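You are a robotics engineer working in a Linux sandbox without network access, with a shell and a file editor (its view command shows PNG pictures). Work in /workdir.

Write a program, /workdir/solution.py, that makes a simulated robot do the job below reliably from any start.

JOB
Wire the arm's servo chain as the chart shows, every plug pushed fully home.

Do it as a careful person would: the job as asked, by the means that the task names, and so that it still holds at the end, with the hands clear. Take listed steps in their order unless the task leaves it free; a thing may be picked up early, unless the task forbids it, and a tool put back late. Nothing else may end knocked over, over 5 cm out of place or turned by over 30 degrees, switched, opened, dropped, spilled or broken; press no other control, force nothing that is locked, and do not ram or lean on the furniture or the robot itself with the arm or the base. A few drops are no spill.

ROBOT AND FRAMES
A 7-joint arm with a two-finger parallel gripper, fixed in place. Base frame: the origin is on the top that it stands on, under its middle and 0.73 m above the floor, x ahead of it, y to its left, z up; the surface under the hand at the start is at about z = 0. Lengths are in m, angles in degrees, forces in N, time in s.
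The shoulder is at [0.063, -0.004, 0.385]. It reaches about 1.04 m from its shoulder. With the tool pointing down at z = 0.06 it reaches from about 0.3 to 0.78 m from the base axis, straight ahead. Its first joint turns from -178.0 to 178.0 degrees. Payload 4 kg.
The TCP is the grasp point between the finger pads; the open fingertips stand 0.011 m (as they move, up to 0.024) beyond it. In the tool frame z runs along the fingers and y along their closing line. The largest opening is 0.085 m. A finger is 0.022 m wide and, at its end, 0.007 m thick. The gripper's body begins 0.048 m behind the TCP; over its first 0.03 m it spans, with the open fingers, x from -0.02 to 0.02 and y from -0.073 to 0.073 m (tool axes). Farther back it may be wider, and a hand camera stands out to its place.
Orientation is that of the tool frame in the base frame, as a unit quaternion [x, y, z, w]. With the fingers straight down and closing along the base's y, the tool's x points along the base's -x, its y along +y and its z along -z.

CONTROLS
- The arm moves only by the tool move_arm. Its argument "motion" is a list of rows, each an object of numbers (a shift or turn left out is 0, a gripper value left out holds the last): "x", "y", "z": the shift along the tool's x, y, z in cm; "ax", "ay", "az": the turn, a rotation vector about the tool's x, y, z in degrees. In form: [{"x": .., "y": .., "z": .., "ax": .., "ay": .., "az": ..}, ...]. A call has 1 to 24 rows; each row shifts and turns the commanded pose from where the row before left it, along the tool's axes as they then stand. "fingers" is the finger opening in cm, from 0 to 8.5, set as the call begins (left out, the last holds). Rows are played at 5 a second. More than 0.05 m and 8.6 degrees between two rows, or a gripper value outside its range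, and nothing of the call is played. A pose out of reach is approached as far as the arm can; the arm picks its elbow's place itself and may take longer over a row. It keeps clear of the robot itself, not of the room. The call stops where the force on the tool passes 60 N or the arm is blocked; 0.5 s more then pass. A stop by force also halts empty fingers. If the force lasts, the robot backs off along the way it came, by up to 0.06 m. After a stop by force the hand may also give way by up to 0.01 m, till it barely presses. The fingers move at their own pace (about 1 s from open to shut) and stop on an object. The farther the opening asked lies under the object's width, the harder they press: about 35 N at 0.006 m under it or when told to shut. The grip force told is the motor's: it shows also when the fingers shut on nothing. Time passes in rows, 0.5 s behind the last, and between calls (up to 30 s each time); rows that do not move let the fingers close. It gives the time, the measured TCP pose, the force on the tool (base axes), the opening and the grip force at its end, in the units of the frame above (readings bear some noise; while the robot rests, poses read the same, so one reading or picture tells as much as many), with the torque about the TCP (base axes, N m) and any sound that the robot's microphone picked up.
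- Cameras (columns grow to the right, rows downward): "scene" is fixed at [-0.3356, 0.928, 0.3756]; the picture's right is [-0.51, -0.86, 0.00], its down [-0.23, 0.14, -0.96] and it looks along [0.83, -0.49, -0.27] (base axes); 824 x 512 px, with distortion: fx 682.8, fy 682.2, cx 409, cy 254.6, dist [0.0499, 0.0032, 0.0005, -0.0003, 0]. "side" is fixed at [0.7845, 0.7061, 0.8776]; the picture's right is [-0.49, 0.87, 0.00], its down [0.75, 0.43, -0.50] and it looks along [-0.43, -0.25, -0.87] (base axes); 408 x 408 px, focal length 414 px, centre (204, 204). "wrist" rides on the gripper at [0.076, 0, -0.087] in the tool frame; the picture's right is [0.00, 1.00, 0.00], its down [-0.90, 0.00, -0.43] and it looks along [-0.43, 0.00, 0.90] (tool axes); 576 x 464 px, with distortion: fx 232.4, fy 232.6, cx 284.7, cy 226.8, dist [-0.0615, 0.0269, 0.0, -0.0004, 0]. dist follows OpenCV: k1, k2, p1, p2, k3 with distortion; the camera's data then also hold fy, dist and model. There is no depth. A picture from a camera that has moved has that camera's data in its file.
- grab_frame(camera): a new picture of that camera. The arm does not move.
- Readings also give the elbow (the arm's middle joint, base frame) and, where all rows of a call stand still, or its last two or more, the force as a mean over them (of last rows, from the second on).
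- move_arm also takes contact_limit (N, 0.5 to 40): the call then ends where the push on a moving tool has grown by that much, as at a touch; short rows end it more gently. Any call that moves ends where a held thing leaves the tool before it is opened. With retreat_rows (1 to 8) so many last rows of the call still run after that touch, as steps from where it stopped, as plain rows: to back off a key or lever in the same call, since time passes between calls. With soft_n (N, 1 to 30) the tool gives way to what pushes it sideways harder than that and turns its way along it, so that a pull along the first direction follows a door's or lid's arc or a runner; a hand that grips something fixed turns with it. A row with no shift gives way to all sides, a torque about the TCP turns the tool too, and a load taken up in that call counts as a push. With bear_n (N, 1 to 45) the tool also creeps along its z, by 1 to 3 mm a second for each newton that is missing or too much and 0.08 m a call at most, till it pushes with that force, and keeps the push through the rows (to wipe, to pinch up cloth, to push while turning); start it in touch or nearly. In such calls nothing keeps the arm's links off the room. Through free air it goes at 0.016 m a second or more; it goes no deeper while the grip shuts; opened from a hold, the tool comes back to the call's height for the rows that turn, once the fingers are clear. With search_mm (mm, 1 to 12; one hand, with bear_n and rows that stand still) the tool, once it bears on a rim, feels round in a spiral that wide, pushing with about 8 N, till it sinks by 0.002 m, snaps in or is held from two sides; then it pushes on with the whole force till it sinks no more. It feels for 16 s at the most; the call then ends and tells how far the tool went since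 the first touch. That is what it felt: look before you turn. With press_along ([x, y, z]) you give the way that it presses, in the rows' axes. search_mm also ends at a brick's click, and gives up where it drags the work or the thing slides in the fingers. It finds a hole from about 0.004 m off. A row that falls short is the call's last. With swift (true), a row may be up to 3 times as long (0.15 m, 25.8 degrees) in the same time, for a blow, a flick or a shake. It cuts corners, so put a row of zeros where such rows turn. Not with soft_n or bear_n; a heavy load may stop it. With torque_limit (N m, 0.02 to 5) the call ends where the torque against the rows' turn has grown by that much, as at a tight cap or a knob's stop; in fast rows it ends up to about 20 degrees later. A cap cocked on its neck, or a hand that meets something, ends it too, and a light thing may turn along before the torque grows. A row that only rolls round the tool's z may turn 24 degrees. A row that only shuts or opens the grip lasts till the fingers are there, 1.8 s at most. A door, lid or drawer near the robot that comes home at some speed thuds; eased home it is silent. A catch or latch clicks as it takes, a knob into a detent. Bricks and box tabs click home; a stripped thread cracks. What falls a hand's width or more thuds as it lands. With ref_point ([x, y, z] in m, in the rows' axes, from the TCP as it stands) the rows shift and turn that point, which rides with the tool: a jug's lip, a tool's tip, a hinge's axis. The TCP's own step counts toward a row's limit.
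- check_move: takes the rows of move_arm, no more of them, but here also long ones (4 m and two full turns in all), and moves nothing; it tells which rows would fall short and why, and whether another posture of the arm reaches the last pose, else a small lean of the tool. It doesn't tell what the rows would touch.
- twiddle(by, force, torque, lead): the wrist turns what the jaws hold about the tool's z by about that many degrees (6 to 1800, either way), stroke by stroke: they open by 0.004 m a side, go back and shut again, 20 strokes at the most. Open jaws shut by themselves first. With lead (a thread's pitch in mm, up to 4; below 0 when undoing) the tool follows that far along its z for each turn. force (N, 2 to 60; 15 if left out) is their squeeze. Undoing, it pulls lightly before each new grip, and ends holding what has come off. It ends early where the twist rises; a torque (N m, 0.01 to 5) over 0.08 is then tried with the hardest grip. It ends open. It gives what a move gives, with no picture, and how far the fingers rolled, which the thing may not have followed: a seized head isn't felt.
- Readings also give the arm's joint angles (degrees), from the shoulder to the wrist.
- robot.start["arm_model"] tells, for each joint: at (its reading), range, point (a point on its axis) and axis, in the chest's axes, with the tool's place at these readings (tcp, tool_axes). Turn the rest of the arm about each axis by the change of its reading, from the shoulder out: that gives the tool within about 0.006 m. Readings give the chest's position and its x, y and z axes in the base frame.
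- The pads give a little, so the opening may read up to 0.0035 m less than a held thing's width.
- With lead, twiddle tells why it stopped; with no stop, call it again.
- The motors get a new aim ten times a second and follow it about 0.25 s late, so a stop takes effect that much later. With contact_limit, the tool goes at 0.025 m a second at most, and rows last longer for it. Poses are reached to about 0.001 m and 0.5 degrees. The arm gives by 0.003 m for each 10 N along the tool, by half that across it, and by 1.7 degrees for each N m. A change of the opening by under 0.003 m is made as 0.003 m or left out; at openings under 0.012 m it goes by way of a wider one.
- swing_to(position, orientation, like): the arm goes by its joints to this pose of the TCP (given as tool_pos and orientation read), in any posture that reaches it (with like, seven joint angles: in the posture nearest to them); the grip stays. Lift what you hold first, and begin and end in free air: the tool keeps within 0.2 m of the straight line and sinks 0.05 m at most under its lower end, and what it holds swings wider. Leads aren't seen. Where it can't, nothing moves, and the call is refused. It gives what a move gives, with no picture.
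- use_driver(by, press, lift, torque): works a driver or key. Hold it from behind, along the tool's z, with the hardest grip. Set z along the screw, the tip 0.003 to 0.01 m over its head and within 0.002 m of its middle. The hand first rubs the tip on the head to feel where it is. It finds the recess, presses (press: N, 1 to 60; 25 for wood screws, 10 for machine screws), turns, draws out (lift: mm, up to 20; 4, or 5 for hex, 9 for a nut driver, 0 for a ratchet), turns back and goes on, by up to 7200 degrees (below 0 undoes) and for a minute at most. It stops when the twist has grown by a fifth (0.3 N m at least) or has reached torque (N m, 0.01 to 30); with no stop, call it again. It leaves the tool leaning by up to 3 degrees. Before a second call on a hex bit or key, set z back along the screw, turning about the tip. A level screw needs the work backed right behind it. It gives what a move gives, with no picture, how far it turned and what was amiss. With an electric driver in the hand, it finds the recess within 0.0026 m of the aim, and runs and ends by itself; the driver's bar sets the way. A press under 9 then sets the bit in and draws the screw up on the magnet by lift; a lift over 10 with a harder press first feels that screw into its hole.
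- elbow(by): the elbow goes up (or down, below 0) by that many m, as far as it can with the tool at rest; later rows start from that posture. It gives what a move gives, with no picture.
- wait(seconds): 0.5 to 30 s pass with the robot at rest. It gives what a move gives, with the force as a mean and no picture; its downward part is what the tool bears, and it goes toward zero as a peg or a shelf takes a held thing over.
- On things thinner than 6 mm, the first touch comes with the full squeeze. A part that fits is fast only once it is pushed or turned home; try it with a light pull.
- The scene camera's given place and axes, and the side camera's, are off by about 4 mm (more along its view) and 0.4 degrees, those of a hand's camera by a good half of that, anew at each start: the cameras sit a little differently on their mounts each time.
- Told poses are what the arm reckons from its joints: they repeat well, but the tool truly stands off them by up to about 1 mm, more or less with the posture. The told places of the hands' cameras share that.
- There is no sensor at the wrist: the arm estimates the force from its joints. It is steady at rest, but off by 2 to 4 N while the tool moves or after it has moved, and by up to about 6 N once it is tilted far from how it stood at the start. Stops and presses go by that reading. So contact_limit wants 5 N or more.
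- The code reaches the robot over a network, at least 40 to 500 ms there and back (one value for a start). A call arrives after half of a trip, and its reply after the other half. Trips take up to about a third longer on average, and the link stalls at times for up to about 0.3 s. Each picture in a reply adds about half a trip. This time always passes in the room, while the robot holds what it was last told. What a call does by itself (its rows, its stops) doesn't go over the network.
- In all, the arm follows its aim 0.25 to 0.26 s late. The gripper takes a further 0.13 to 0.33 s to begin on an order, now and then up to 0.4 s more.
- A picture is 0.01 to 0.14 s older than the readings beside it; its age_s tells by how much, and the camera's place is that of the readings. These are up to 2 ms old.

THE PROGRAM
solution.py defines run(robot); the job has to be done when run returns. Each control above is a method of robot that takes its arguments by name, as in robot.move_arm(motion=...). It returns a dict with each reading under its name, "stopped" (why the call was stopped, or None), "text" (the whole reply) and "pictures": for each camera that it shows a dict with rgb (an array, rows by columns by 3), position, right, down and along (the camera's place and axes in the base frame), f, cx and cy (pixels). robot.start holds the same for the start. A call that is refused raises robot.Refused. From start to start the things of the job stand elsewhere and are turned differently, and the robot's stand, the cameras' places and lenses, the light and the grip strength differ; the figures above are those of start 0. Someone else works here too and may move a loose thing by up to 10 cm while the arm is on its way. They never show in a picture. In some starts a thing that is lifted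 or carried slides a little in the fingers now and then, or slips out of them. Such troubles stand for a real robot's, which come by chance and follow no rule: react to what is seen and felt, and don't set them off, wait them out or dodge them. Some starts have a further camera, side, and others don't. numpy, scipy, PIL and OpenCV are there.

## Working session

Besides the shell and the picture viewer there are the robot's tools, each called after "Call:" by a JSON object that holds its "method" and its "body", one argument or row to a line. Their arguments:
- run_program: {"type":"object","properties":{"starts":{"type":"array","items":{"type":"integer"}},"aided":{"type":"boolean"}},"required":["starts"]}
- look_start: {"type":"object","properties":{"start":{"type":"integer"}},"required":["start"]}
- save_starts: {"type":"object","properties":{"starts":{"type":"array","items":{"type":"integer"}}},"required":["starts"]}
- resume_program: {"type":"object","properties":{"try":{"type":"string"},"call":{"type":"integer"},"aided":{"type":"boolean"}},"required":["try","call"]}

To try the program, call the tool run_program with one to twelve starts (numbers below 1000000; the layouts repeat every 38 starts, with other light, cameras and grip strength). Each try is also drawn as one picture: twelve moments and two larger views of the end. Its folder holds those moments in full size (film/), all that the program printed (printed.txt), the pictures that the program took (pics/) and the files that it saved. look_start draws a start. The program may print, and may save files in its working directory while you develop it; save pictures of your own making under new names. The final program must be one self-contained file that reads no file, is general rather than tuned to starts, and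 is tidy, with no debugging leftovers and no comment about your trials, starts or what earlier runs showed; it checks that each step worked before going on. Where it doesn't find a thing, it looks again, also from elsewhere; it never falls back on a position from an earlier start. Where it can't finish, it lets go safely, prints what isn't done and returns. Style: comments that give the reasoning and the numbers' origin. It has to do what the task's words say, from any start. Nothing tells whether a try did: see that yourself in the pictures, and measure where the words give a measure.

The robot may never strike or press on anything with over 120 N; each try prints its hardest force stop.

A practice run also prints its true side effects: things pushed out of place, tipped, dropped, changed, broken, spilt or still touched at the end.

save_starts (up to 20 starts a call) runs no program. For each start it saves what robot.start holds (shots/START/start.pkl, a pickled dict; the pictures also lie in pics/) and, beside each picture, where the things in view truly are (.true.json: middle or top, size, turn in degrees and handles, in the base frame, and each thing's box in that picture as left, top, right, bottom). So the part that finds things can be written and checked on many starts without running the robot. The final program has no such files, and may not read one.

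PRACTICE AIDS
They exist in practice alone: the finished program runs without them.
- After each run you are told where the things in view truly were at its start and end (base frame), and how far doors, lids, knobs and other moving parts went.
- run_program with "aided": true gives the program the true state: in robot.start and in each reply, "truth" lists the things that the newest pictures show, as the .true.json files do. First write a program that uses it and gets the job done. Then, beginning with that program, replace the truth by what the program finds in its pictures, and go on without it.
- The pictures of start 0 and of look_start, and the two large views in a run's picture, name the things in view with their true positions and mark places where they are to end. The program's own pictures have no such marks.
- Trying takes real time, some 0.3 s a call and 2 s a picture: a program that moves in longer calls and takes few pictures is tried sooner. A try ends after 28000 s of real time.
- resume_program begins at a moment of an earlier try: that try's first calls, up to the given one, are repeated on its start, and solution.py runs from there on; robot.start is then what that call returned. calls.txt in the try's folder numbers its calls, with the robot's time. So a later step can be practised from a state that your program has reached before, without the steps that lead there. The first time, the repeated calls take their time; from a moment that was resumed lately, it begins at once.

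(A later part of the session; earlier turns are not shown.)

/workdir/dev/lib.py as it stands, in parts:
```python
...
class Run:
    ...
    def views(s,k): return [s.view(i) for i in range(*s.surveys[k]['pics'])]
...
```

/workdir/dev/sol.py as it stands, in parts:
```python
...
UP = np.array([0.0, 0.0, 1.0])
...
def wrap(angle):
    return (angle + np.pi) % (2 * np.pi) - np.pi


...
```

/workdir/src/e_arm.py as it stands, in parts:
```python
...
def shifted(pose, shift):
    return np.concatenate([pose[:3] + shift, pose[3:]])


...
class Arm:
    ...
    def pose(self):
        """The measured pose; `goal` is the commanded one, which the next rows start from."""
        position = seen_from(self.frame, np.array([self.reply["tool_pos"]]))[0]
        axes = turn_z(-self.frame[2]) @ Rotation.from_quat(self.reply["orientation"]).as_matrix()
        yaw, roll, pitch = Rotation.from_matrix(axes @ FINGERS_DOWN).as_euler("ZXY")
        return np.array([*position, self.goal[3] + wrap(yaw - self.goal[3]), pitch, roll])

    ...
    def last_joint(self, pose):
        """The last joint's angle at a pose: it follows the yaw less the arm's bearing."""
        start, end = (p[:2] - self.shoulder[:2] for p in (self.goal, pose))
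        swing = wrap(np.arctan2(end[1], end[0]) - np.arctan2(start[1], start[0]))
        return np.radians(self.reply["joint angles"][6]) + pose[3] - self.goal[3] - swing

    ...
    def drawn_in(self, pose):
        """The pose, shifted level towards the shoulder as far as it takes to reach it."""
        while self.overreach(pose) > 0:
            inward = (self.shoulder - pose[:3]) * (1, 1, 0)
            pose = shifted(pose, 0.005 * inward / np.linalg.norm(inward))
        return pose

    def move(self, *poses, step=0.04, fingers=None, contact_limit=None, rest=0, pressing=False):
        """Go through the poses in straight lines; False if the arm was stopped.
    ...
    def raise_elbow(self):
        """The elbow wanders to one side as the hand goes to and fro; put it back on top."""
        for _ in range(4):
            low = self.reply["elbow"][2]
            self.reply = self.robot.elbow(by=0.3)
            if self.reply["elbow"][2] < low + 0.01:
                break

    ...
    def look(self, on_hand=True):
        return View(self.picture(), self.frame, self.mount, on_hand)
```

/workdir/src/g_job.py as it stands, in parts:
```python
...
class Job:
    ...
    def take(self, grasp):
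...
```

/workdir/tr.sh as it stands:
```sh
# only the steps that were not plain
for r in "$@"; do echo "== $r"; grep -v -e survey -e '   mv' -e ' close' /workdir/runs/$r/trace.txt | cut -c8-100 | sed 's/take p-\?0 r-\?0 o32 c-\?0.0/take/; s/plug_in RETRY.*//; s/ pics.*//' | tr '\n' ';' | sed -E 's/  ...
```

```bash
cd /workdir; cat src/e_arm.py src/f_plan.py
```

```text
# ---------------------------------------------------------------------------- the arm

# A pose of the tool is (x, y, z, yaw, pitch, roll). At zero angles the fingers point down
# and the camera is on the +x side. Pitch leans the hand towards the camera's side, and
# roll then leans it about the level line that a held plug lies along.
FINGERS_DOWN = np.diag([1.0, -1.0, -1.0])
CAMERA_IN_TOOL = np.array([0.076, 0.0, -0.087])
CAMERA_TILT = np.radians(25.5)  # of its view, towards the fingers
WIDE_OPEN = 0.085


def tool_axes(pose):
    return Rotation.from_euler("ZXY", [pose[3], pose[5], pose[4]]).as_matrix() @ FINGERS_DOWN


def shifted(pose, shift):
    return np.concatenate([pose[:3] + shift, pose[3:]])


def camera_pose(eye, yaw=0.0, pitch=0.0):
    """The tool pose that puts the hand camera at eye."""
    pose = np.array([*eye, yaw, pitch, 0.0])
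    return shifted(pose, -tool_axes(pose) @ CAMERA_IN_TOOL)


class Arm:
    """Moves the tool between poses of the working frame and keeps the last readings."""

    def __init__(self, robot):
        self.robot = robot
        self.frame = np.zeros(3)
        self.mount = np.zeros(6)
        self.reply = robot.start
        self.heard = []
        model = robot.start["arm_model"]
        points = np.array(model["point"])
        self.shoulder_in_base = points[1] + robot.start["chest position"]
        self.hand_length = np.linalg.norm(points[5] - model["tcp"])
        # 12 mm short of a straight elbow, where the arm still follows well in all directions.
        self.stretch = (np.linalg.norm(points[3] - points[1])
                        + np.linalg.norm(points[5] - points[3]) - 0.012)
        self.goal = np.zeros(6)
        self.goal = self.pose

    def use_frame(self, frame):
        """Work in the frame at this base pose from now on."""
        in_base = placed(self.frame, self.goal[None, :3])
        yaw = self.goal[3] + self.frame[2] - frame[2]
        self.goal = np.array([*seen_from(frame, in_base)[0], yaw, *self.goal[4:]])
        self.frame = np.asarray(frame, float)
        # Count the yaw so that turning it to 0 keeps the last joint off its stops.
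        ahead = self.last_joint(np.array([0.0, SOCKET_Y[5], 0.0, 0.0]))
        self.goal[3] += ahead - wrap(ahead)

    @property
    def pose(self):
        """The measured pose; `goal` is the commanded one, which the next rows start from."""
        position = seen_from(self.frame, np.array([self.reply["tool_pos"]]))[0]
        axes = turn_z(-self.frame[2]) @ Rotation.from_quat(self.reply["orientation"]).as_matrix()
        yaw, roll, pitch = Rotation.from_matrix(axes @ FINGERS_DOWN).as_euler("ZXY")
        return np.array([*position, self.goal[3] + wrap(yaw - self.goal[3]), pitch, roll])

    @property
    def force(self):
        return turn_z(-self.frame[2]) @ self.reply["ft_force"]

    @property
    def opening(self):
        return self.reply["grip_width"]

    @property
    def shoulder(self):
        return seen_from(self.frame, self.shoulder_in_base[None])[0]

    def overreach(self, pose):
        """By how much a pose lies beyond the arm's stretch (below 0: within it)."""
        wrist = pose[:3] - self.hand_length * tool_axes(pose)[:, 2]
        return np.linalg.norm(wrist - self.shoulder) - self.stretch

    def last_joint(self, pose):
        """The last joint's angle at a pose: it follows the yaw less the arm's bearing."""
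        start, end = (p[:2] - self.shoulder[:2] for p in (self.goal, pose))
        swing = wrap(np.arctan2(end[1], end[0]) - np.arctan2(start[1], start[0]))
        return np.radians(self.reply["joint angles"][6]) + pose[3] - self.goal[3] - swing

    def reaches(self, pose):
        return self.overreach(pose) <= 0 and abs(self.last_joint(pose)) < np.radians(165)

    def drawn_in(self, pose):
        """The pose, shifted level towards the shoulder as far as it takes to reach it."""
        while self.overreach(pose) > 0:
            inward = (self.shoulder - pose[:3]) * (1, 1, 0)
            pose = shifted(pose, 0.005 * inward / np.linalg.norm(inward))
        return pose

    def move(self, *poses, step=0.04, fingers=None, contact_limit=None, rest=0, pressing=False):
        """Go through the poses in straight lines; False if the arm was stopped.

        Rows are relative, so small errors add up. Unless the arm is `pressing` and gives
        way, a part of what it is off by is therefore taken into account.
        """
        rows, here = [], self.goal
        for pose in poses:
            change = pose - here
            # A row may hold 0.05 m and 8.6 degrees.
            count = int(max(np.linalg.norm(change[:3]) / step, np.abs(change[3:]).sum() / 0.14)) + 1
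            for _ in range(count):
                axes, there = tool_axes(here), here + change / count
                shift = 100 * axes.T @ (there - here)[:3]
                turn = Rotation.from_matrix(axes.T @ tool_axes(there)).as_rotvec(degrees=True)
                rows.append(dict(zip(("x", "y", "z", "ax", "ay", "az"), map(float, [*shift, *turn]))))
                here = there
        rows += [{"x": 0.0}] * rest
        options = {}
        if fingers is not None:
            options["fingers"] = float(100 * fingers)
        if contact_limit is not None:
            options["contact_limit"] = contact_limit
        self.heard = []
        for first in range(0, len(rows), 24):
            self.reply = self.robot.move_arm(motion=rows[first:first + 24], **options)
            self.heard += [line for line in self.reply["text"].splitlines() if line.startswith("heard")]
            if self.reply["stopped"]:
                self.goal = self.pose
                return False
        self.goal = here
        if poses and not pressing:
            self.goal = here + 0.3 * (self.pose - here)
        return True

    def raise_elbow(self):
        """The elbow wanders to one side as the hand goes to and fro; put it back on top."""
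        for _ in range(4):
            low = self.reply["elbow"][2]
            self.reply = self.robot.elbow(by=0.3)
            if self.reply["elbow"][2] < low + 0.01:
                break

    def grip(self, opening):
        return self.move(fingers=opening, rest=1)

    def withdraw(self):
        """Let go of anything held and rise, gently, to above the modules."""
        self.goal = self.pose
        self.grip(max(self.opening, 0.026))
        self.move(shifted(self.goal, max(0.19 - self.goal[2], 0.0) * UP), contact_limit=10)

    def hears(self, sound):
        return any(sound in line for line in self.heard)

    def picture(self):
        return self.robot.grab_frame(camera="wrist")["pictures"]["wrist"]

    def look(self, on_hand=True):
        return View(self.picture(), self.frame, self.mount, on_hand)




# ---------------------------------------------------------------------------- planning

FINGERTIP = 0.0235  # beyond the TCP, at the openings used here
# The hand's outline at heights above the fingertips: its half width across the closing
# line, and how far it stands out beyond a pad along that line.
HAND_HEIGHTS = np.array([0.0, 0.025, 0.037, 0.044, 0.050, 0.070, 0.087])
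HAND_ACROSS = np.array([0.011, 0.011, 0.0135, 0.0135, 0.0195, 0.0195, 0.0375])
HAND_BEYOND = np.array([0.007, 0.010, 0.016, 0.025, 0.033, 0.045, 0.050])
RAIL_EDGES = np.vstack([grid([x], np.arange(-0.05, 0.58, 0.004), [z]) for x, z in
                        ((RAIL_FRONT, 0.008), (0.0, 0.03), (0.0, 0.052), (0.0, MODULE_TOP))])
PLUG_WIDTH = 2 * BODY_HALF[1]


@dataclass
class Grasp:
    pose: np.ndarray
    opening: float
    width: float  # of what the pads close on
    cost: float
    entry: np.ndarray = None  # from the pose to where the open jaws come down

    @property
    def way_in(self):
        """Down beside the thing, level till over it, and down round it."""
        return [shifted(self.pose, self.entry), shifted(self.pose, self.entry[2] * UP), self.pose]


def hand_pose(point, yaw, pitch, roll, opening):
    """The tool pose with the fingertips round a point, and their corners just off the bench."""
    pose = np.array([*point, yaw, pitch, roll])
    dip = 0.011 * abs(np.sin(pitch)) + (opening / 2 + 0.007) * abs(np.sin(roll))
    # 2.5 mm under a plug's axis the tips hold it well and still pass over cables on the bench.
    pose[2] = max(point[2] - 0.0025, dip + 0.0005)
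    return shifted(pose, -FINGERTIP * tool_axes(pose)[:, 2])


def fingertips(pose):
    return pose[:3] + FINGERTIP * tool_axes(pose)[:, 2]


def plug_points(plug):
    """Points on a plug's upper edges, from its nose to the stiff start of its cable."""
    local = np.vstack([grid(spread(0.013, 0.0065), spread(0.008, 0.008), [0.0075]),
                       grid([-0.025, -0.019, 0.019], spread(0.005, 0.005), [0.004]),
                       [[0.028, 0.0, 0.0]]])
    return plug.pose[:3] + local @ plug.axes.T


def crowding(gap):
    """The cost of passing something by this gap. Places are seen to 1 or 2 mm."""
    return np.inf if gap < 0.0015 else 100 * max(0.006 - gap, 0)


class Surroundings:
    """What may be in the way of one plug: hard things, and cables that give way."""

    def __init__(self, plugs, leads, *own):
        """Without the `own` plugs and the first 0.12 m of cable behind each."""
        self.hard = np.vstack([RAIL_EDGES] + [plug_points(plug) for plug in plugs if plug not in own])
        self.cables = np.empty((0, 3))
        for lead in leads:
            first, last = (round(0.12 / TRACE_STEP) * (plug in own) for plug in lead.plugs)
            self.cables = np.vstack([self.cables, lead.cable[first:len(lead.cable) - last]])
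        # Traced heights are good to about 2 mm; what is that low lies on the bench.
        self.cables[self.cables[:, 2] < 0.0055, 2] = CABLE_RADIUS

    def hard_gap(self, pose, opening):
        """How far the nearest hard thing above the fingertips is from the hand."""
        x, y, z = ((self.hard - pose[:3]) @ tool_axes(pose)).T
        height = FINGERTIP - z
        beside = np.maximum(np.abs(x) - np.interp(height, HAND_HEIGHTS, HAND_ACROSS),
                            np.abs(y) - opening / 2 - np.interp(height, HAND_HEIGHTS, HAND_BEYOND))
        return beside[height > -0.0005].min(initial=1.0)

    def cable_gap(self, pose, opening, over=-np.inf, under=np.inf, astride=np.inf):
        """The same for the jaws and the cables that are `over` and `under` two heights.

        The flanks above the jaws only nudge a cable aside. Cables higher than `astride`
        may run between the jaws.
        """
        cables = self.cables[(over < self.cables[:, 2]) & (self.cables[:, 2] < under)]
        x, y, z = ((cables - pose[:3]) @ tool_axes(pose)).T
        across = np.abs(y) - opening / 2 - HAND_BEYOND[0]
        across = np.where(cables[:, 2] > astride, np.maximum(across, opening / 2 - np.abs(y)), across)
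        beside = np.maximum(np.abs(x) - HAND_ACROSS[0], across) - CABLE_RADIUS
        return beside[z - CABLE_RADIUS < FINGERTIP + 0.0005].min(initial=1.0)

    def entered(self, arm, grasp, top, astride=False):
        """The grasp with its best entry and whole cost; `top` is the height of the thing.

        Where another cable hangs over the thing, the jaws come down beside that cable and
        push it away with their outsides. For a mere shift they may also go astride it.
        """
        pose, opening = grasp.pose, grasp.opening
        cost = grasp.cost + crowding(self.hard_gap(pose, opening))
        if cost == np.inf or not arm.reaches(pose):
            return replace(grasp, cost=np.inf)
        ways = [(crowding(self.cable_gap(pose, opening)), np.zeros(3)),
                # A cable that is only just off the bench gives way under a fingertip.
                (0.7 + crowding(self.cable_gap(pose, opening, over=0.010)), np.zeros(3))]
        if astride:
            ways.append((0.3 + crowding(self.cable_gap(pose, opening, astride=top - 0.002)), np.zeros(3)))
        tips = fingertips(pose)[2]
        for angle in range(0, 360, 30) if min(way[0] for way in ways) > 0.3 else ():
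            # Along the thing the jaws slide low; from elsewhere they pass over it.
            lift = max(top + 0.002 - tips, 0.0) if angle % 180 else 0.0
            left_behind = crowding(self.cable_gap(pose, opening, under=tips + lift + 0.004))
            for length in np.arange(0.008, 0.045, 0.008) if left_behind < np.inf else ():
                entry = length * heading(pose[3] + np.radians(angle)) + lift * UP
                there = shifted(pose, entry)
                if self.hard_gap(there, opening) < 0.002 or not arm.reaches(there):
                    break
                landing = crowding(self.cable_gap(there, opening) - 0.001)
                ways.append((0.15 + 12 * length + left_behind + landing, entry))
        extra, entry = min(ways, key=lambda way: way[0])
        return replace(grasp, cost=cost + extra, entry=entry)

    def over_nose(self, plug, moved):
        """How far the plug, so moved, must be drawn back to rise without hooking a cable."""
        x, y, z = ((self.cables - plug.pose[:3] - moved) @ plug.axes).T
        over = (np.abs(y) < 0.014) & (z > -0.003) & (x > -0.032) & (x < 0.0)
        return (x[over] + 0.036).max(initial=0.0)

    def carry_height(self, start, end):
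        """A height for a plug's axis that takes it over all cables between two places."""
        way = np.linspace(start[:2], end[:2], 30)
        near = distance.cdist(self.cables[:, :2], way).min(axis=1) < 0.045
        return np.clip(self.cables[near, 2].max(initial=0.0) + 0.022, SOCKET_Z + 0.004, 0.085)


def seat_pose(arm, plug, hold, socket):
    """The tool pose that has the plug, taken at `hold`, home in a socket; None if there is none.

    The pads centre a plug and square it, but its pitch stays as it was taken.
    """
    in_hand = (plug.pose[:3] - hold[:3]) @ tool_axes(hold) * (1, 0, 1)
    home = socket_point(socket) + (BODY_HALF[0], 0, 0)
    # The red plug's pin is round, so the hand may lean about it to reach farther.
    rolls = np.radians([0, -6, 6, -12, 12, -18, 18, -24, 24])
    for roll in rolls if plug.colour == "red" else [0.0]:
        pose = np.array([*home, 0.0, hold[4] - plug.pose[4], roll])
        pose = shifted(pose, -tool_axes(pose) @ in_hand)
        x, _, z = (np.array([0.0, home[1], MODULE_TOP]) - pose[:3]) @ tool_axes(pose)
        clears_module = -x - np.interp(FINGERTIP - z, HAND_HEIGHTS, HAND_ACROSS) > 0.001
        if clears_module and arm.reaches(shifted(pose, (0.04, 0, 0))):
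            return pose
    return None


def rocked(seat, pivot, pitch):
    """The seat's pose, pitched about a point."""
    pose = seat + (0, 0, 0, 0, pitch, 0)
    pose[:3] = pivot + tool_axes(pose) @ tool_axes(seat).T @ (seat[:3] - pivot)
    return pose


def plan_pick(arm, around, plug, socket):
    """The best grasp that takes the plug from where it lies into the socket, or None."""
    grasps = []
    rolls = [0, -8, 8, -15, 15] if plug.colour == "red" else [0]  # a keyed plug must lie square
    for roll, pitch, along, opening in itertools.product(
            np.radians(rolls), np.radians([0, -6, 6, -12, 12]),
            (0.004, 0.008), (0.032, 0.026, 0.022)):
        pose = hand_pose(plug.point(along), *(plug.pose[3:] + (0, pitch, roll)), opening)
        # Square on and with the pads on most of the body, the plug stays put under the push.
        shallow = fingertips(pose)[2] - plug.point(along)[2] + 0.0025
        cost = 3 * abs(roll) + abs(pitch) + 400 * shallow + 200 * (along - 0.004) + 20 * (0.032 - opening)
        if opening > PLUG_WIDTH * (1 + abs(roll)) + 0.003:
            grasps.append(Grasp(pose, opening, PLUG_WIDTH, cost))
    best = Grasp(None, 0.0, 0.0, np.inf)
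    for grasp in sorted(grasps, key=lambda grasp: grasp.cost):
        if grasp.cost < best.cost and seat_pose(arm, plug, grasp.pose, socket) is not None:
            grasp = around.entered(arm, grasp, plug_points(plug)[:, 2].max())
            best = min(best, grasp, key=lambda grasp: grasp.cost)
    return best if best.cost < np.inf else None


def holds_for_shift(arm, around, lead, plug):
    """The best hold at each of some places on a plug and on the cable behind it."""
    cable = lead.cable_from(plug)
    places = [(plug.point(along), plug.pose[3], PLUG_WIDTH, 5 * abs(along))
              for along in (0.003, -0.008, 0.013)]
    for step in range(3, 21, 2):
        tangent = cable[step + 2] - cable[step - 2]
        yaw = np.arctan2(tangent[1], tangent[0])
        places.append((cable[step], yaw, 2 * CABLE_RADIUS, 0.3 + 0.05 * step))
    # Skew, pitch, roll, and the room between the jaws beside the thing.
    styles = grid(np.radians([0, -25, 25]), np.radians([0, -15, 15, -30, 30]),
                  np.radians([0, -8, 8, -15, 15]), [0.009, 0.016, 0.028])
    costs = np.abs(styles - (0, 0, 0, 0.016)) @ (1, 1, 2, 10)
    holds = []
    for point, yaw, width, cost in places:
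        best = Grasp(None, 0.0, 0.0, np.inf)
        for (skew, pitch, roll, room), extra in zip(styles[np.argsort(costs)], np.sort(costs)):
            if cost + extra < best.cost:
                opening = width + room + 0.026 * abs(skew)
                facing = wrap(2 * (yaw + skew)) / 2  # either way round will do
                pose = hand_pose(point, facing, pitch, roll, opening)
                grasp = around.entered(arm, Grasp(pose, opening, width, cost + extra),
                                       point[2] + max(width / 2, 0.005), astride=True)
                best = min(best, grasp, key=lambda grasp: grasp.cost)
        if best.cost < np.inf:
            holds.append(best)
    return holds


def free_places(arm, around, lead, plug):
    """Ways to lay a plug nearby so that it can be picked, with their costs, the best first."""
    places = []
    cable = lead.cable_from(plug)
    obstacles = np.vstack([around.hard, around.cables])[:, :2]
    for dx, dy, turn in grid(spread(0.09, 0.015), spread(0.09, 0.015), [0.0, 0.5, 1.0]):
        yaw = plug.pose[3] - turn * np.clip(plug.pose[3], -np.pi / 2, np.pi / 2)
        x, y = plug.pose[:2] + (dx, dy)
        moved = Plug(plug.colour, np.array([x, y, BODY_HALF[2], yaw, 0, 0]))
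        slack = CABLE_LENGTH - np.linalg.norm(moved.point(SLEEVE_END) - cable[-1])
        if not (0.055 < x < 0.21 and -0.03 < y < 0.59) or np.hypot(dx, dy) < 0.02 or slack < 0.08:
            continue
        pose = hand_pose(moved.point(0.004), yaw, 0, 0, 0.032)
        gap = min(around.hard_gap(pose, 0.032), around.cable_gap(pose, 0.032),
                  distance.cdist(plug_points(moved)[:, :2], obstacles).min())
        # Dragged through under a cable and carried back over it, the lead would be wound round it.
        behind = np.linspace(cable[round(0.08 / TRACE_STEP), :2], (x, y), 30)
        wound = distance.cdist(behind, around.cables[:, :2]).min(initial=1.0) < TRACE_STEP
        cost = (6 * np.hypot(dx, dy) + 0.4 * abs(yaw - plug.pose[3]) + 0.8 * max(abs(yaw) - 1.4, 0)
                + 60 * max(0.015 - gap, 0) + 20 * max(arm.overreach(pose) + 0.015, 0) + 0.8 * wound)
        places.append((cost, moved))
    return sorted(places, key=lambda place: place[0])


def carried_to(hold, plug, moved):
    """Where the tool goes from its hold on a lead to take the plug, level, to another place."""
    held = seen_from(plug.pose[[0, 1, 3]], hold[None, :3])
    return np.array([*placed(moved.pose[[0, 1, 3]], held)[0], hold[3] + moved.pose[3] - plug.pose[3], *hold[4:]])


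def plan_shift(arm, around, lead, plug):
    """A hold, and a pose to drag it to, that leave the plug free to be picked; or None."""
    places = free_places(arm, around, lead, plug)
    plans = []
    for grasp in sorted(holds_for_shift(arm, around, lead, plug), key=lambda grasp: grasp.cost)[:6]:
        for cost, moved in places[:40]:
            end = carried_to(grasp.pose, plug, moved)
            way = np.linspace(grasp.pose, end, 8)
            if (arm.reaches(end) and np.linalg.norm((end - grasp.pose)[:2]) > 0.02
                    and min(around.hard_gap(pose, grasp.width) for pose in way) > 0):
                # A high cable that the hand pushes along springs back over the plug; a low one cannot.
                touches = [around.cable_gap(pose, grasp.width, under=0.018) < 0 for pose in way[2:]]
                pushed = np.linalg.norm((way[-1] - way[np.argmax(touches + [True]) + 1])[:2])
                plans.append((grasp.cost + cost + 20 * pushed, grasp, end))
    return min(plans, key=lambda plan: plan[0])[1:] if plans else None


def plan_squaring(arm, around, seat):
    """A free place before a socket to press the held plug on the bench: the tool's pose, or None."""
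    lying = BODY_HALF[2] * np.cos(seat[5]) + BODY_HALF[1] * abs(np.sin(seat[5]))
    for dx, dy in sorted(grid(np.arange(0.04, 0.13, 0.01), spread(0.03, 0.01)), key=np.linalg.norm):
        plug = Plug("white", np.array([BODY_HALF[0] + dx, seat[1] + dy, lying, 0, 0, 0]))
        pose = shifted(seat, (dx, dy, lying - SOCKET_Z))
        room = distance.cdist(plug_points(plug)[:, :2], np.vstack([around.hard, around.cables])[:, :2]).min()
        if (min(room - 0.002, around.hard_gap(pose, PLUG_WIDTH), around.cable_gap(pose, PLUG_WIDTH)) > 0.003
                and arm.reaches(pose)):
            return pose
    return None
```

```bash
cd /workdir; head -c 29000 src/g_job.py
```

```text
# ---------------------------------------------------------------------------- the job

PATIENCE = 8  # steps in a row that bring no further plug home


class Retry(Exception):
    """A step did not work out; the hand is empty, and a new look will tell how to go on."""


def locate_rail(arm):
    """Find the rail, work in its frame from then on, and return the servos' numbers."""
    views = [View(picture, on_hand=name == "wrist") for name, picture in arm.robot.start["pictures"].items()]
    rough = find_rail(views)
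    high = arm.goal.copy()
    high[2] = max(high[2], 0.33)  # the fingers pass over the chart, which is 0.265 m high
    arm.move(arm.drawn_in(high), fingers=WIDE_OPEN)
    bearing = np.arctan2(high[1], high[0])
    for swing in np.radians([0, 45, -45, -90, 90]):
        if rough is not None:
            break
        arm.move(np.array([*(0.5 * heading(bearing + swing) + 0.4 * UP), high[3] + swing, 0, 0]))
        views.append(View(arm.picture()))
        rough = find_rail(views)
    if rough is None:
        raise Trouble("the rail of modules is not to be seen")
    arm.use_frame(rough)
    for x, y in ((0.09, 0.25), (0.09, 0.10), (0.17, 0.20), (0.03, 0.35)):
        arm.move(arm.drawn_in(camera_pose((x, y, 0.41))))
        arm.raise_elbow()
        rough = find_rail([View(arm.picture())])
        if rough is None:
            continue
        arm.use_frame(rough)
        pictures = []
        for y, yaw in zip(np.linspace(0.06, 0.46, 5), np.radians([30, -30, 0, 30, -30])):
            # From 0.21 m, half way between above and in front.
            eye = (0, y, SOCKET_Z) + 0.21 * np.sqrt(0.5) * (heading(yaw) + UP)
            arm.move(arm.drawn_in(camera_pose(eye, yaw, np.radians(25))))
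            pictures.append(arm.picture())
        measured = measure_rail(pictures, rough)
        if measured is None:
            continue
        arm.use_frame(measured[0])
        arm.mount = measured[1]
        numbers = read_servo_numbers([View(picture, *measured) for picture in pictures])
        if numbers is not None:
            return numbers
    raise Trouble("the sockets or the servos' numbers could not be made out")


def connections(numbers):
    """The chart's leads in its order: a name, the colour and the two sockets."""
    servo_in = {number: BUS_SOCKET + 1 + 2 * place for place, number in enumerate(numbers)}
    chart = [("battery DC to controller DC", "red", DC_SOCKETS),
             ("BUS to 1 IN", "white", (BUS_SOCKET, servo_in[1]))]
    return chart + [(f"{n} OUT to {n + 1} IN", "white", (servo_in[n] + 1, servo_in[n + 1])) for n in (1, 2, 3)]


def socket_ends(lead, sockets):
    """Which plug goes to which socket, so that the loop between them is not twisted."""
    steps = np.diff(lead.cable, axis=0)
    angles = np.unwrap(np.arctan2(steps[:, 1], steps[:, 0]))
    # From the first socket along the rail, a loop turns left by half a turn.
    leftwards = angles[-1] - angles[0] + 3 * (lead.plugs[1].pose[1] - lead.plugs[0].pose[1])
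    return list(zip(lead.plugs, sorted(sockets, reverse=bool(leftwards < 0))))


def left_behind(mate, socket):
    """How a plug will lie once the other end of its lead is in this socket.

    It slides a little towards the rail and turns its tail to the top of the loop.
    """
    x, y = 0.85 * mate.pose[0], mate.pose[1]
    yaw = np.arctan2(0.6 * (SOCKET_Y[socket] - y), max(0.17 - x, 0.01))
    return Plug(mate.colour, np.array([x, y, BODY_HALF[2], yaw, 0, 0]))


@dataclass
class Seat:
    """A plug that has snapped into its socket."""
    plug: Plug
    hold: np.ndarray  # the tool's pose that pushed it home
    gap: float = 0.0  # by how much it seems to stand out
    fit: float = 1.0  # how well it matches a plug that is square in the socket
    # An unlatched plug stands out by 3 mm and often askew; gaps are seen to 1.5 mm.
    most_gap: float = 0.002
    least_fit: float = 0.72
    undisturbed: bool = True  # no lead was handled since it was last pushed

    @property
    def looks_home(self):
        return self.gap <= self.most_gap and self.fit >= self.least_fit


class Job:
    # The hand camera's place and the hand's pitch in degrees: a row straight over the
    # sockets and a row over the bench's edge, so that most places are seen from three sides.
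    SURVEY = [(0.05, 0.04, 0.30, -10), (0.24, 0.13, 0.32, -3), (0.05, 0.26, 0.30, -10),
              (0.24, 0.39, 0.32, -3), (0.05, 0.48, 0.30, -10)]
    GUARD = 8  # N: above the force reading's drift, and about what pulls a plug out
    ON_SIDE = 0.01545  # the fingers read 15.9 mm across an upright plug and 15.0 across one on its side
    NARROW = 0.026  # an opening that fits between the plugs of neighbouring sockets

    def __init__(self, arm, chart):
        self.arm, self.chart = arm, chart
        self.partner = {a: b for _, _, pair in chart for a, b in (pair, pair[::-1])}
        self.seats = {}  # by socket, in the order that they were filled
        self.joined = set()  # sockets that were seen to have one cable with their partner
        self.plugs, self.leads, self.views = [], [], []  # as of the last survey
        self.tries = collections.Counter()  # by socket

    # -- looking

    def survey(self):
        """Find all five leads anew; if one is missing, look again from between the places."""
        arm, findings = self.arm, []
        for offset in ((0, 0, 0), (0.05, 0.07, -0.03), (0.02, -0.08, -0.02)):
            views = []
            for *eye, pitch in self.SURVEY if arm.goal[1] < 0.26 else self.SURVEY[::-1]:
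                pose = arm.drawn_in(camera_pose(np.add(eye, offset), 0.0, np.radians(pitch)))
                arm.move(pose, fingers=WIDE_OPEN)
                views.append(arm.look())
                if len(views) == 2:
                    arm.raise_elbow()
            plugs, leads = [], []
            for colour in NOSE:
                evidence = Evidence(views, colour)
                if not findings:
                    self.check_seats(evidence)
                found = [seat.plug for seat in self.seats.values() if seat.plug.colour == colour]
                found += [plug for plug in find_plugs(evidence)
                          if all(np.linalg.norm(plug.pose[:3] - other.pose[:3]) > 0.02 for other in found)]
                plugs += found
                paired = sorted(pair_up(evidence, found, self.leads), key=lambda lead: (not lead.sockets, lead.cost))
                leads += paired[:sum(kind == colour for _, kind, _ in self.chart)]
            doubt = len(self.chart) - len(leads) + (self.mismatched(leads) is not None)
            findings.append((2 * UNPAIRED * doubt + sum(lead.cost for lead in leads), plugs, leads, views))
            if not doubt:
                break
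        _, self.plugs, self.leads, self.views = min(findings, key=lambda finding: finding[0])
        self.joined &= set(self.seats)
        self.joined.update(*(pair for _, _, pair in self.chart
                             if any(lead.sockets == set(pair) for lead in self.leads)))

    def check_seats(self, evidence):
        """Note how far each seated plug stands out, and forget those that have come out."""
        for socket, seat in list(self.seats.items()):
            plug = seat.plug
            if plug.colour == evidence.colour:
                outline = Outline(evidence, plug.pose[:3], 0.0007)
                gaps = np.arange(0.0, NOSE[plug.colour], 0.0005)
                fits = [outline.contrast(shifted(plug.pose, (gap, 0, 0))) for gap in gaps]
                seat.gap, seat.fit = gaps[np.argmax(fits)], max(fits)
                if seat.fit < 0.3:  # 0.6 to 0.9 with a plug, about 0 without
                    print(f"The plug has come out of socket {socket}.")
                    del self.seats[socket]

    def mismatched(self, leads):
        """The later of two sockets that should be joined but hold two different leads, or None."""
        halves = [lead.sockets for lead in leads]
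        for socket in reversed(self.seats):
            if {socket} in halves and {self.partner[socket]} in halves:
                return self.seats[socket]
        return None

    def around(self, *own):
        return Surroundings(self.plugs, self.leads, *own)

    def look_closely(self, plug, pose):
        """The plug as two near views show it; the second is from over the grasp's pose."""
        arm, axes = self.arm, tool_axes(pose)
        over = shifted(pose, -0.085 * axes[:, 2])  # the open fingers stay above the modules
        aside = min((shifted(over, 0.06 * side * axes[:, 1] + 0.015 * UP) for side in (-1, 1)), key=arm.overreach)
        views = []
        for place in (aside, over):
            arm.move(arm.drawn_in(place))
            views.append(arm.look())
        near, both = (Outline(Evidence(some, plug.colour), plug.pose[:3], 0.001)
                      for some in (views, views + self.views))
        found = both.plug_near(plug.pose)
        if near.contrast(found.pose) < 0.5 or np.linalg.norm((found.pose - plug.pose)[:2]) > 0.006:
            raise Retry("the plug is no longer where it was seen")
        return found

    # -- handling

    def take(self, grasp):
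        arm, way = self.arm, grasp.way_in
        back = -tool_axes(grasp.pose)[:, 2]
        arm.move(shifted(way[0], 0.075 * back), fingers=grasp.opening, rest=2)
        landed = arm.move(*way, contact_limit=10)
        if landed:
            arm.grip(0.0)
        if not landed or not grasp.width - 0.0035 < arm.opening < grasp.width + 0.003:
            self.let_go(grasp.opening, shifted(arm.goal, 0.017 * UP), shifted(way[0], 0.017 * UP))
            raise Retry("the fingers did not close on the lead alone")

    def let_go(self, opening, *way_out):
        """Open no wider than needed, go this way, and then leave along the fingers.

        A cable that is bent round a finger clings to it and would tear its plugs out.
        If the hand feels one, it gives way to its pull till the cable falls off.
        """
        arm = self.arm
        arm.grip(opening)
        arm.move(*way_out, contact_limit=self.GUARD)
        low = arm.goal
        for _ in range(4):
            idle = arm.force
            if arm.move(shifted(low, (low[2] - 0.19) * tool_axes(low)[:, 2]), contact_limit=self.GUARD):
                return
            pull = (arm.force - idle) * (1, 1, 0)
            low = shifted(low, 0.03 * pull / max(np.linalg.norm(pull), 1.0))
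            low[[0, 2]] = np.maximum(low[[0, 2]], (0.05, 0.05))
            arm.move(low, contact_limit=self.GUARD)
        raise Trouble("the hand is caught in a cable")

    def shift(self, lead, plug):
        """Drag a plug along the bench to where it can be picked."""
        around = self.around(plug)
        plan = plan_shift(self.arm, around, lead, plug)
        if plan is None:
            raise Retry("no way to get at the plug")
        grasp, end = plan
        self.look_closely(plug, grasp.pose)
        self.take(grasp)
        self.arm.move(shifted(grasp.pose, 0.002 * UP), shifted(end, 0.002 * UP), contact_limit=self.GUARD)
        # A plug that its cable turns back may jam between jaws that open only a little.
        roomy = [opening for opening in (0.038, 0.048) if around.hard_gap(end, opening) > 0]
        # Back the same way, just over the plug, so that any cable pushed along lies slack again.
        way_back = [self.arm.goal, grasp.pose, grasp.way_in[0]]
        self.let_go(max([grasp.opening] + roomy), *(shifted(pose, 0.017 * UP) for pose in way_back))

    def plug_in(self, lead, seen, socket):
        """Take a loose plug to a socket and push it home; if it is hemmed in, only shift it."""
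        arm, around = self.arm, self.around(seen)
        grasp = plan_pick(arm, around, seen, socket)
        if grasp is not None:
            plug = self.look_closely(seen, grasp.pose)
            grasp = plan_pick(arm, around, plug, socket)
        if grasp is None:
            self.shift(lead, seen)
            return
        seat = seat_pose(arm, plug, grasp.pose, socket)
        self.take(grasp)
        # The plug lies in the hand as the hand really stood, but centred between the pads.
        missed = (arm.pose - grasp.pose)[:3] @ tool_axes(grasp.pose) * (1, 0, 1)
        seat = shifted(seat, tool_axes(seat) @ missed)
        # Out as the jaws came in, but never nose first, and back from under any cable.
        tail = heading(plug.pose[3])
        out = grasp.entry - min(grasp.entry @ tail, 0.0) * tail
        free = arm.drawn_in(shifted(grasp.pose, out + around.over_nose(plug, out) * tail + 0.001 * UP))
        front = shifted(seat, (NOSE[plug.colour] + 0.012, 0, 0))
        rise = around.carry_height(free, front)
        way_out = [grasp.way_in[1], shifted(grasp.pose, out), free,
                   shifted(free, max(rise - plug.pose[2] - out[2], 0) * UP)]
        if plug.colour == "white" and arm.opening < self.ON_SIDE:
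            self.turn_over(lead, plug, grasp.pose, way_out, np.radians(30) * (-1) ** self.tries.total())
            raise Retry("the plug lay on its side")
        carried = arm.move(*way_out, shifted(front, (rise - SOCKET_Z) * UP), front, contact_limit=self.GUARD)
        if arm.opening < 0.01:
            self.let_go(self.NARROW)
            raise Retry("the plug slipped out of the fingers")
        seat = self.push_home(seat, socket, plug.colour, around) if carried else None
        if seat is not None:
            pose = np.array([BODY_HALF[0], SOCKET_Y[socket], SOCKET_Z, 0, 0, seat[5]])
            self.seats[socket] = Seat(Plug(plug.colour, pose, socket=socket), seat)
            self.let_go(self.NARROW)
            return
        # Lay it back where it was, to take it afresh.
        above = arm.goal.copy()
        above[2] = max(above[2], way_out[-1][2])
        arm.move(above, way_out[-1], shifted(free, -out[2] * UP), contact_limit=self.GUARD)
        self.let_go(grasp.opening)
        raise Retry("the plug did not sit right in the fingers" if carried else "the cable was caught")

    def turn_over(self, lead, plug, hold, way_out, roll):
        """Right a held plug that lay on its side, as it does where its loop stands on edge.

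        Drawn away from its mate the loop lies flat, and let go just over the bench the plug follows it.
        """
        arm, around, mate = self.arm, self.around(plug), lead.mate(plug)
        ends = [(cost - 15 * min(np.linalg.norm(moved.pose[:2] - mate.pose[:2]), 0.12), carried_to(hold, plug, moved))
                for cost, moved in free_places(arm, around, lead, plug)]
        end = min(ends, key=lambda end: end[0], default=(0.0, hold))[1]
        drop = arm.drawn_in(hand_pose(fingertips(end) + 0.014 * UP, end[3], end[4], roll, self.NARROW))
        over = np.array([*drop[:2], way_out[-1][2], *drop[3:]])
        arm.move(*way_out, over, drop, contact_limit=self.GUARD)
        self.let_go(0.04)

    def push_home(self, seat, socket, colour, around):
        """Push the held plug in till it snaps; the pose that did it, or None with the plug drawn back."""
        arm, nose = self.arm, NOSE[colour]
        tip = socket_point(socket) - (nose, 0, 0)
        # The socket takes a nose that is up to 2 mm off and 4 degrees askew.
        for attempt, (dy, dz) in enumerate(((0, 0), (0, 0), (0, 0.003), (0, -0.003), (0.002, 0), (-0.002, 0))):
            if attempt == 1:
                seat = self.square_up(seat, around)
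            aim = shifted(seat, (0, dy, dz))
            before = shifted(aim, (nose + 0.005, 0, 0))
            arm.move(before, step=0.01)
            aim[1:3] += (arm.goal - arm.pose)[1:3]
            outcome, gap = self.press(aim, nose, rim=nose - 0.0022)
            # A plug that is tilted in the fingers wedges; rocked the right way it slides on.
            for pitch in np.radians([6, -6, 12]):
                if outcome == "stuck":
                    outcome, gap = self.press(rocked(aim, tip, pitch), gap)
            if outcome == "stuck" and nose - gap > 0.008:
                outcome, gap = self.press_afresh(seat, gap)
            if outcome == "home":
                return seat
            arm.move(before, step=0.008)
            if outcome == "slid" or outcome == "stuck" and attempt:
                break
        return None

    def square_up(self, seat, around):
        """Press the plug flat on the bench, as it may have tilted or slid in the fingers.

        Returns the pose that seats it as it then lies in the hand.
        """
        arm, low = self.arm, plan_squaring(self.arm, around, seat)
        if low is None:
            return seat
        high = np.array([*low[:2], *seat[2:]])
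        arm.move(high, contact_limit=self.GUARD)
        arm.move(low, step=0.01, contact_limit=15)
        arm.grip(arm.opening - 0.0022)  # a seventh of the full squeeze lets it turn between the pads
        arm.move(shifted(low, -0.0035 * UP), step=0.004, pressing=True)
        arm.grip(0.0)
        seat = shifted(seat, (arm.pose[2] - low[2]) * UP)
        arm.move(high, shifted(seat, (0.03, 0, 0)), step=0.02)
        if abs(arm.opening - PLUG_WIDTH) > 0.002:
            self.let_go(self.NARROW)
            raise Retry("the plug slipped out of the fingers")
        return seat

    def press(self, seat, gap, rim=np.inf):
        """Push ever harder over this gap to the seat and ease off; the outcome and the gap left.

        The plug ends "home", "blocked" with a gap over `rim`, "stuck" inside the socket,
        or it has "slid" back between the pads.
        """
        arm, outcome = self.arm, "stuck"
        idle = arm.force[0]
        goal = shifted(seat, (gap, 0, 0))
        # Plugs snap at 17 to 27 N; from about 30 N on they slide in the fingers.
        for wanted in (13, 18, 23, 27, 30):
            # The arm gives 0.7 mm and tips by 0.09 degrees for each N.
            goal[0] -= 0.0007 * max(wanted - (arm.force[0] - idle), 2)
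            goal[4] = seat[4] + np.radians(0.09) * wanted * (wanted > 13)
            arm.move(goal.copy(), step=0.004, pressing=True)
            gap = arm.pose[0] - seat[0]
            if arm.hears("snap"):
                outcome = "home"
            elif arm.force[0] - idle > 13 and gap > rim:
                outcome = "blocked"
            elif gap < -0.003:
                outcome = "slid"
            if outcome != "stuck":
                break
        arm.move(shifted(seat, (gap, 0, 0)), step=0.005, pressing=True)
        return outcome, gap

    def press_afresh(self, seat, gap):
        """Let go of a plug that is in deep enough to stay, hold it anew and press again."""
        arm, gap = self.arm, max(gap, 0.003)
        arm.grip(PLUG_WIDTH + 0.004)
        arm.move(shifted(seat, (gap, 0, 0)), step=0.005)
        arm.grip(0.0)
        if abs(arm.opening - PLUG_WIDTH) > 0.002:
            self.let_go(self.NARROW)
            raise Retry("the plug fell out of the socket")
        return self.press(seat, gap)

    def take_seated(self, seat):
        """Hold a plug that is in its socket."""
        hold = Grasp(shifted(seat.hold, (seat.gap, 0, 0)), self.NARROW, PLUG_WIDTH, 0.0)
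        grasp = self.around(seat.plug).entered(self.arm, hold, SOCKET_Z + BODY_HALF[2])
        if grasp.cost == np.inf:
            grasp = replace(hold, entry=np.zeros(3))  # the touch stops the hand if there is no room
        self.arm.move(shifted(grasp.pose, 0.12 * UP))
        self.take(grasp)

    def push_again(self, seat):
        """Push a plug that may have been drawn out a little."""
        seat.undisturbed = True
        self.take_seated(seat)
        if self.press(seat.hold, seat.gap)[0] != "home":
            # No snap under the full force: if it stays as it is, it was home already.
            seat.most_gap = np.clip(seat.gap + 0.001, 0.002, 0.0035)
            seat.least_fit = min(seat.fit - 0.1, seat.least_fit)
        self.let_go(self.NARROW)

    def pull_out(self, seat):
        """Draw a plug out of its socket and lay it down in front."""
        self.take_seated(seat)
        out = shifted(self.arm.goal, (0.04, 0, 0))
        self.arm.move(out, step=0.008)
        del self.seats[seat.plug.socket]
        self.arm.move(shifted(out, (0.02, 0, BODY_HALF[2] + 0.003 - SOCKET_Z)), contact_limit=self.GUARD)
        self.let_go(self.NARROW)

    # -- deciding

    def open_ends(self):
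        """For each lead that is not wired yet: it, and its loose plugs with their sockets."""
        for lead in self.leads:
            if len(lead.sockets) == 1:
                seated, loose = sorted(lead.plugs, key=lambda plug: plug.socket is None)
                if self.partner[seated.socket] not in self.seats:
                    yield lead, [(loose, self.partner[seated.socket])]
        for colour in NOSE:
            leads = [lead for lead in self.leads if lead.plugs[0].colour == colour and not lead.sockets]
            pairs = [pair for _, kind, pair in self.chart if kind == colour and self.seats.keys().isdisjoint(pair)]
            # The white leads are all alike, so each goes to the sockets that it lies nearest to.
            ways = np.subtract.outer([sum(plug.pose[1] for plug in lead.plugs) for lead in leads],
                                     [SOCKET_Y[list(pair)].sum() for pair in pairs])
            for i, j in zip(*optimize.linear_sum_assignment(ways ** 2)):
                yield leads[i], socket_ends(leads[i], pairs[j])

    def next_move(self):
        """The lead, plug and socket to go on with.

        The chart says what is joined to what, not when. So a begun lead is finished, and
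        of the others one comes first whose loop will not lie over loose plugs.
        """
        def effort(plug, socket, *own):
            grasp = plan_pick(self.arm, self.around(*own), plug, socket)
            return 2.0 if grasp is None else min(grasp.cost, 2.0)

        choices = []
        for lead, ends in self.open_ends():
            others = np.array([plug.pose[1] for other in self.leads for plug in other.plugs
                               if other is not lead and plug.socket is None])
            # A lead drags along what lies across it, so the one with the shorter way goes first.
            crossed = any(distance.cdist(lead.cable[:, :2], other.cable[:, :2]).min() < TRACE_STEP
                          for other in self.leads if other is not lead and not other.sockets)
            dragging = crossed * max(abs(plug.pose[1] - SOCKET_Y[socket]) for plug, socket in ends)
            for (plug, socket), (mate, last) in zip(ends, ends[::-1]):
                low, high = sorted(SOCKET_Y[[socket, self.partner[socket]]])
                # The jaws need 30 mm beside a plug.
                cost = ramp(np.minimum(others - low, high - others), -0.03, 0.01).sum()
                cost += 0.3 * effort(plug, socket, plug) + 0.4 * self.tries[socket]
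                if mate is plug:
                    cost -= 2.0
                else:
                    # The mate stays where it is, and must not end under the first plug.
                    apart = abs(mate.pose[1] - SOCKET_Y[socket])
                    cost += 0.3 * effort(left_behind(mate, socket), last, plug, mate)
                    cost += ramp(apart, 0.055, 0.025) - apart + 8 * dragging
                choices.append((cost, lead, plug, socket))
        if not choices:
            raise Retry("a lead was not found")
        return min(choices, key=lambda choice: choice[0])[1:]

    def faults(self):
        """What is not as the chart shows, in words."""
        faults = []
        for name, _, pair in self.chart:
            if not self.seats.keys() >= set(pair):
                faults.append(f"{name} is not plugged in")
            elif not all(self.seats[socket].looks_home for socket in pair):
                faults.append(f"a plug of {name} is not fully home")
            elif not self.joined >= set(pair):
                faults.append(f"the cable of {name} could not be followed from end to end")
        return faults

    def step(self):
        """Mend what has come loose or is wrong, or else see to the next plug."""
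        proud = [seat for seat in self.seats.values() if not seat.looks_home]
        wrong = self.mismatched(self.leads)
        if proud:
            self.push_again(proud[0])
        elif wrong is not None:
            self.pull_out(wrong)
        elif not self.faults():
            # A tug on a cable can draw a plug out by 1 mm, which is too little to be seen.
            for _, seat in sorted(self.seats.items()):
                if not seat.undisturbed:
                    self.push_again(seat)
        else:
            lead, plug, socket = self.next_move()
            for seat in self.seats.values():
                seat.undisturbed = False
            self.tries[socket] += 1
            # After two failures the same grasp is unlikely to do better: change how it lies.
            if self.tries[socket] % 3 == 0:
                self.shift(lead, plug)
            else:
                self.plug_in(lead, plug, socket)

    def work(self):
        most, setbacks = 0, 0
        self.survey()
        while setbacks < PATIENCE and (self.faults() or not all(seat.undisturbed for seat in self.seats.values())):
            try:
                self.step()
            except Retry as reason:
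                print(f"Looking again: {reason}.")
            self.survey()
            setbacks = 0 if len(self.seats) > most else setbacks + 1
            most = max(most, len(self.seats))


def run(robot):
    arm, job = Arm(robot), None
    try:
        job = Job(arm, connections(locate_rail(arm)))
        job.work()
    except (Trouble, robot.Refused) as reason:
        print(f"Stopped: {reason}.")
        arm.withdraw()
    faults = job.faults() if job else ["nothing is wired"]
    print("Not done: " + "; ".join(faults) + "." if faults else "The chain is wired, all plugs home.")
```

```bash
cd /workdir; cp -r src dev/src_v26; python - <<'EOF'
import re
p='src/e_arm.py'; s=open(p).read()
old=s[s.index("        # Count the yaw so that turning it to 0"):s.index("    @property\n    def pose")]
new='''        # Count the yaw's whole turns as the last joint does, to keep it off its stops.
        ahead = np.radians(self.reply["joint angles"][6]) - self.last_joint(self.goal)
        self.goal[3] += ahead - wrap(ahead)

'''
s=s.replace(old,new)
old=s[s.index("    def last_joint"):s.index("    def reaches")]
new='''    def last_joint(self, pose):
        """The last joint's angle with the elbow on top: the yaw less the arm's bearing."""
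        x, y, _ = pose[:3] - self.shoulder
        return pose[3] - np.arctan2(y, x)

'''
s=s.replace(old,new)
open(p,'w').write(s)
p='src/g_job.py'; s=open(p).read()
s=s.replace('''                views.append(arm.look())
                if len(views) == 2:
                    arm.raise_elbow()
''','''                views.append(arm.look())
''')
s=s.replace('''            arm.move(arm.drawn_in(place))
            views.append(arm.look())
        near, both''','''            arm.move(arm.drawn_in(place))
            if place is aside:
                arm.raise_elbow()
            views.append(arm.look())
        near, both''')
s=s.replace('''        self.arm.move(shifted(grasp.pose, 0.12 * UP))
        self.take(grasp)
''','''        self.arm.move(shifted(grasp.pose, 0.12 * UP))
        self.arm.raise_elbow()
        self.take(grasp)
''')
s=s.replace("PATIENCE = 8 ","PATIENCE = 14 ")
open(p,'w').write(s)
EOF
sh tr.sh 026_start28; cat dev/hook.py | head -150
```

```text
== 026_start28

8<-(146 484 8|1); take w16.0; pre#61 [-6 -0 21 y0 t96]; stuck4; stuck4; stuck3; stuck4; home; afreshed;
1<-(64 21 8|17); take p-6 r-8 o32 c0.5 w16.8; pre#77 [-4 1 21]; blocked17; SQ-0.4; sq#78 [-5 0 22]; blocked18; blocked17; home; !stop3; !stop3;
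0<-(76 -24 8|34); take p-15 r-15 o43 c1.3 w17.2; shifted to (38.6 17.2 180.5|9 -15 -15);
0<-(60 30 8|26); take p0 r-8 o26 c0.5 w16.8; pre#93 [-5 0 21]; home; !stop2; take p0 r0 o26 c0.3 w16.0; stuck-2; AGAIN2 g0.0; !stop4; !stop4; !stop3; !stop2;


# ---- development hooks
import pickle as _pk, time as _tm, traceback as _tb
_run=run
def run(robot):
    L=dict(pics=[],ev=[]); F=open('trace.txt','w'); st={'truth':None,'clock':0}
    def say(*a):
        F.write('%6.1f '%st['clock']+' '.join(str(x) for x in a)+'\n'); F.flush()
    def f6(p): return '(%.1f %.1f %.1f|%.0f %.0f %.0f)'%(*(np.array(p[:3])*1e3),*np.degrees(p[3:6]))
    def picture(self):
        o=self.robot.grab_frame(camera='wrist'); p=o['pictures']['wrist']
        st['truth']=o.get('truth')
        if 'heard' in o['text']: say(' !pic',[l for l in o['text'].splitlines() if 'heard' in l])
        L['pics'].append(dict({k:v for k,v in p.items() if k!='rgb'},truth=o.get('truth'),frame=self.frame.copy(),mount=self.mount.copy(),tool=self.pose,opening=self.opening,clock=st['clock']))
        return p
    Arm.picture=picture
    om=Arm.move
    def move(self,*poses,**k):
        r=om(self,*poses,**k); st['clock']=self.reply['clock']
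        if k.get('pressing') or not r or self.heard or np.linalg.norm(self.pose[:3]-self.goal[:3])>0.005:
            if not r or any('snap' not in h for h in self.heard): say(' !'+('stop%.0f'%np.linalg.norm(self.force) if not r else '')+','.join(h[7:] for h in self.heard))
            say('   mv',f6(self.goal),'at',f6(self.pose),'F',np.round(self.force,1),'w %.1f'%(self.opening*1e3),self.reply['stopped'] or '',self.heard or '')
        return r
    Arm.move=move
    def wrapm(cls,name,fn):
        o=getattr(cls,name)
        def w(self,*a,**k):
            n0=len(L['pics']); t=_tm.process_time()
            if name=='push_home': st['verbose']=True
            try: r=o(self,*a,**k)
            except Retry as e:
                say(name,'RETRY',e,'pics',n0,len(L['pics'])); raise
            finally: st['verbose']=False
            fn(self,a,r,n0,_tm.process_time()-t); return r
        setattr(cls,name,w)
    def sv(self,a,r,n0,t):
        L['ev'].append(dict(kind='survey',pics=(n0,len(L['pics'])),seated={k:(p.plug.colour,p.plug.pose) for k,p in self.seats.items()},holds={k:p.hold for k,p in self.seats.items()},chart=self.chart,leads=[([(p.colour,p.pose,p.socket,p.fit) for p in l.plugs],l.cable,l.cost) for l in self.leads]))
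        say('survey',len([e for e in L['ev'] if e['kind']=='survey'])-1,'pics',n0,len(L['pics']),'cpu %.0f'%t,'q3=%.0f'%self.arm.reply['joint angles'][2],'costs',[round(l.cost) for l in self.leads],[sorted(l.sockets) for l in self.leads if l.sockets],'gaps',' '.join('%d:%.1f/%.2f'%(k,p.gap*1e3,p.fit) for k,p in self.seats.items()))
        if len(L['pics'])-n0>5: say(' re%d'%((len(L['pics'])-n0)//5-1)+('' if len(self.leads)==5 else 'L%d'%len(self.leads)))
    wrapm(Job,'survey',sv)
    def lc(self,a,r,n0,t):
        L['ev'].append(dict(kind='close',pics=(n0,len(L['pics'])),colour=r.colour,guess=a[0].pose,pose=r.pose)); say(' close',f6(r.pose),'pics',n0)
    wrapm(Job,'look_closely',lc)
    wrapm(Job,'next_move',lambda self,a,r,n0,t: say('next','%d<-(%.0f %.0f %.0f|%.0f)'%(r[2],*(r[1].pose[:3]*1e3),np.degrees(r[1].pose[3]))))
    wrapm(Job,'take',lambda self,a,r,n0,t: say(' take p%.0f r%.0f o%.0f c%.1f w%.1f'%(*np.degrees(a[0].pose[4:]),a[0].opening*1e3,a[0].cost,self.arm.opening*1e3)+(' e%.0f,%.0f,%.0f'%tuple(turn_z(-a[0].pose[3])@a[0].entry*1e3) if a[0].entry.any() else '')))
    wrapm(Job,'plug_in',lambda *a: None)
    wrapm(Job,'push_again',lambda self,a,*r: say(' AGAIN%d g%.1f'%(a[0].plug.socket,a[0].gap*1e3)))
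    wrapm(Job,'pull_out',lambda self,a,*r: say(' PULLED%d'%a[0].plug.socket))
    wrapm(Job,'shift',lambda self,a,r,n0,t: say(' shifted to',f6(self.arm.goal)))
    def inhand(arm,tag):
        arm.picture(); t=st['truth']
        if not t: return
        best=None
        for th in (t if isinstance(t,list) else t['things']):
            if th['name'] in('bus plug','power plug'):
                c=seen_from(arm.frame,np.array([th['centre']]))[0]
                d=(c-arm.pose[:3])@tool_axes(arm.pose)
                if best is None or np.linalg.norm(d-(0,0,.02))<np.linalg.norm(best[0]-(0,0,.02)): best=d,np.degrees(wrap(np.radians(th['yaw']-90)-arm.frame[2]-arm.pose[3])),th['tilt']
        if best: say(' %s#%d'%(tag,len(L['pics'])-1),'[%.0f %.0f %.0f y%.0f t%.0f]'%(*(best[0]*1e3),best[1],best[2]))
    ot=Job.take
    def tk(self,*a,**k):
        return ot(self,*a,**k)
    Job.take=tk
    op=Job.push_home
    def ph(self,*a,**k):
        inhand(self.arm,'pre'); return op(self,*a,**k)
    Job.push_home=ph
    wrapm(Job,'press',lambda self,a,r,n0,t: say(' '+r[0]+('%.0f'%(r[1]*1e3) if r[0]!='home' else '')))
    wrapm(Job,'press_afresh',lambda self,a,r,n0,t: say(' afreshed'))
    def sq(self,a,r,n0,t):
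        say(' SQ%.1f'%((r[2]-a[0][2])*1e3) if r is not a[0] else ' noSQ'); inhand(self.arm,'sq')
    wrapm(Job,'square_up',sq)
    wrapm(Job,'turn_over',lambda self,a,r,n0,t: say(' TURNED',f6(self.arm.goal)))
    if globals().get('EXPERIMENT'): EXPERIMENT(locals())
    try: _run(robot)
    except Exception:
        say(_tb.format_exc()); print('CRASH')
    finally: _pk.dump(L,open('log.pkl','wb'))
```

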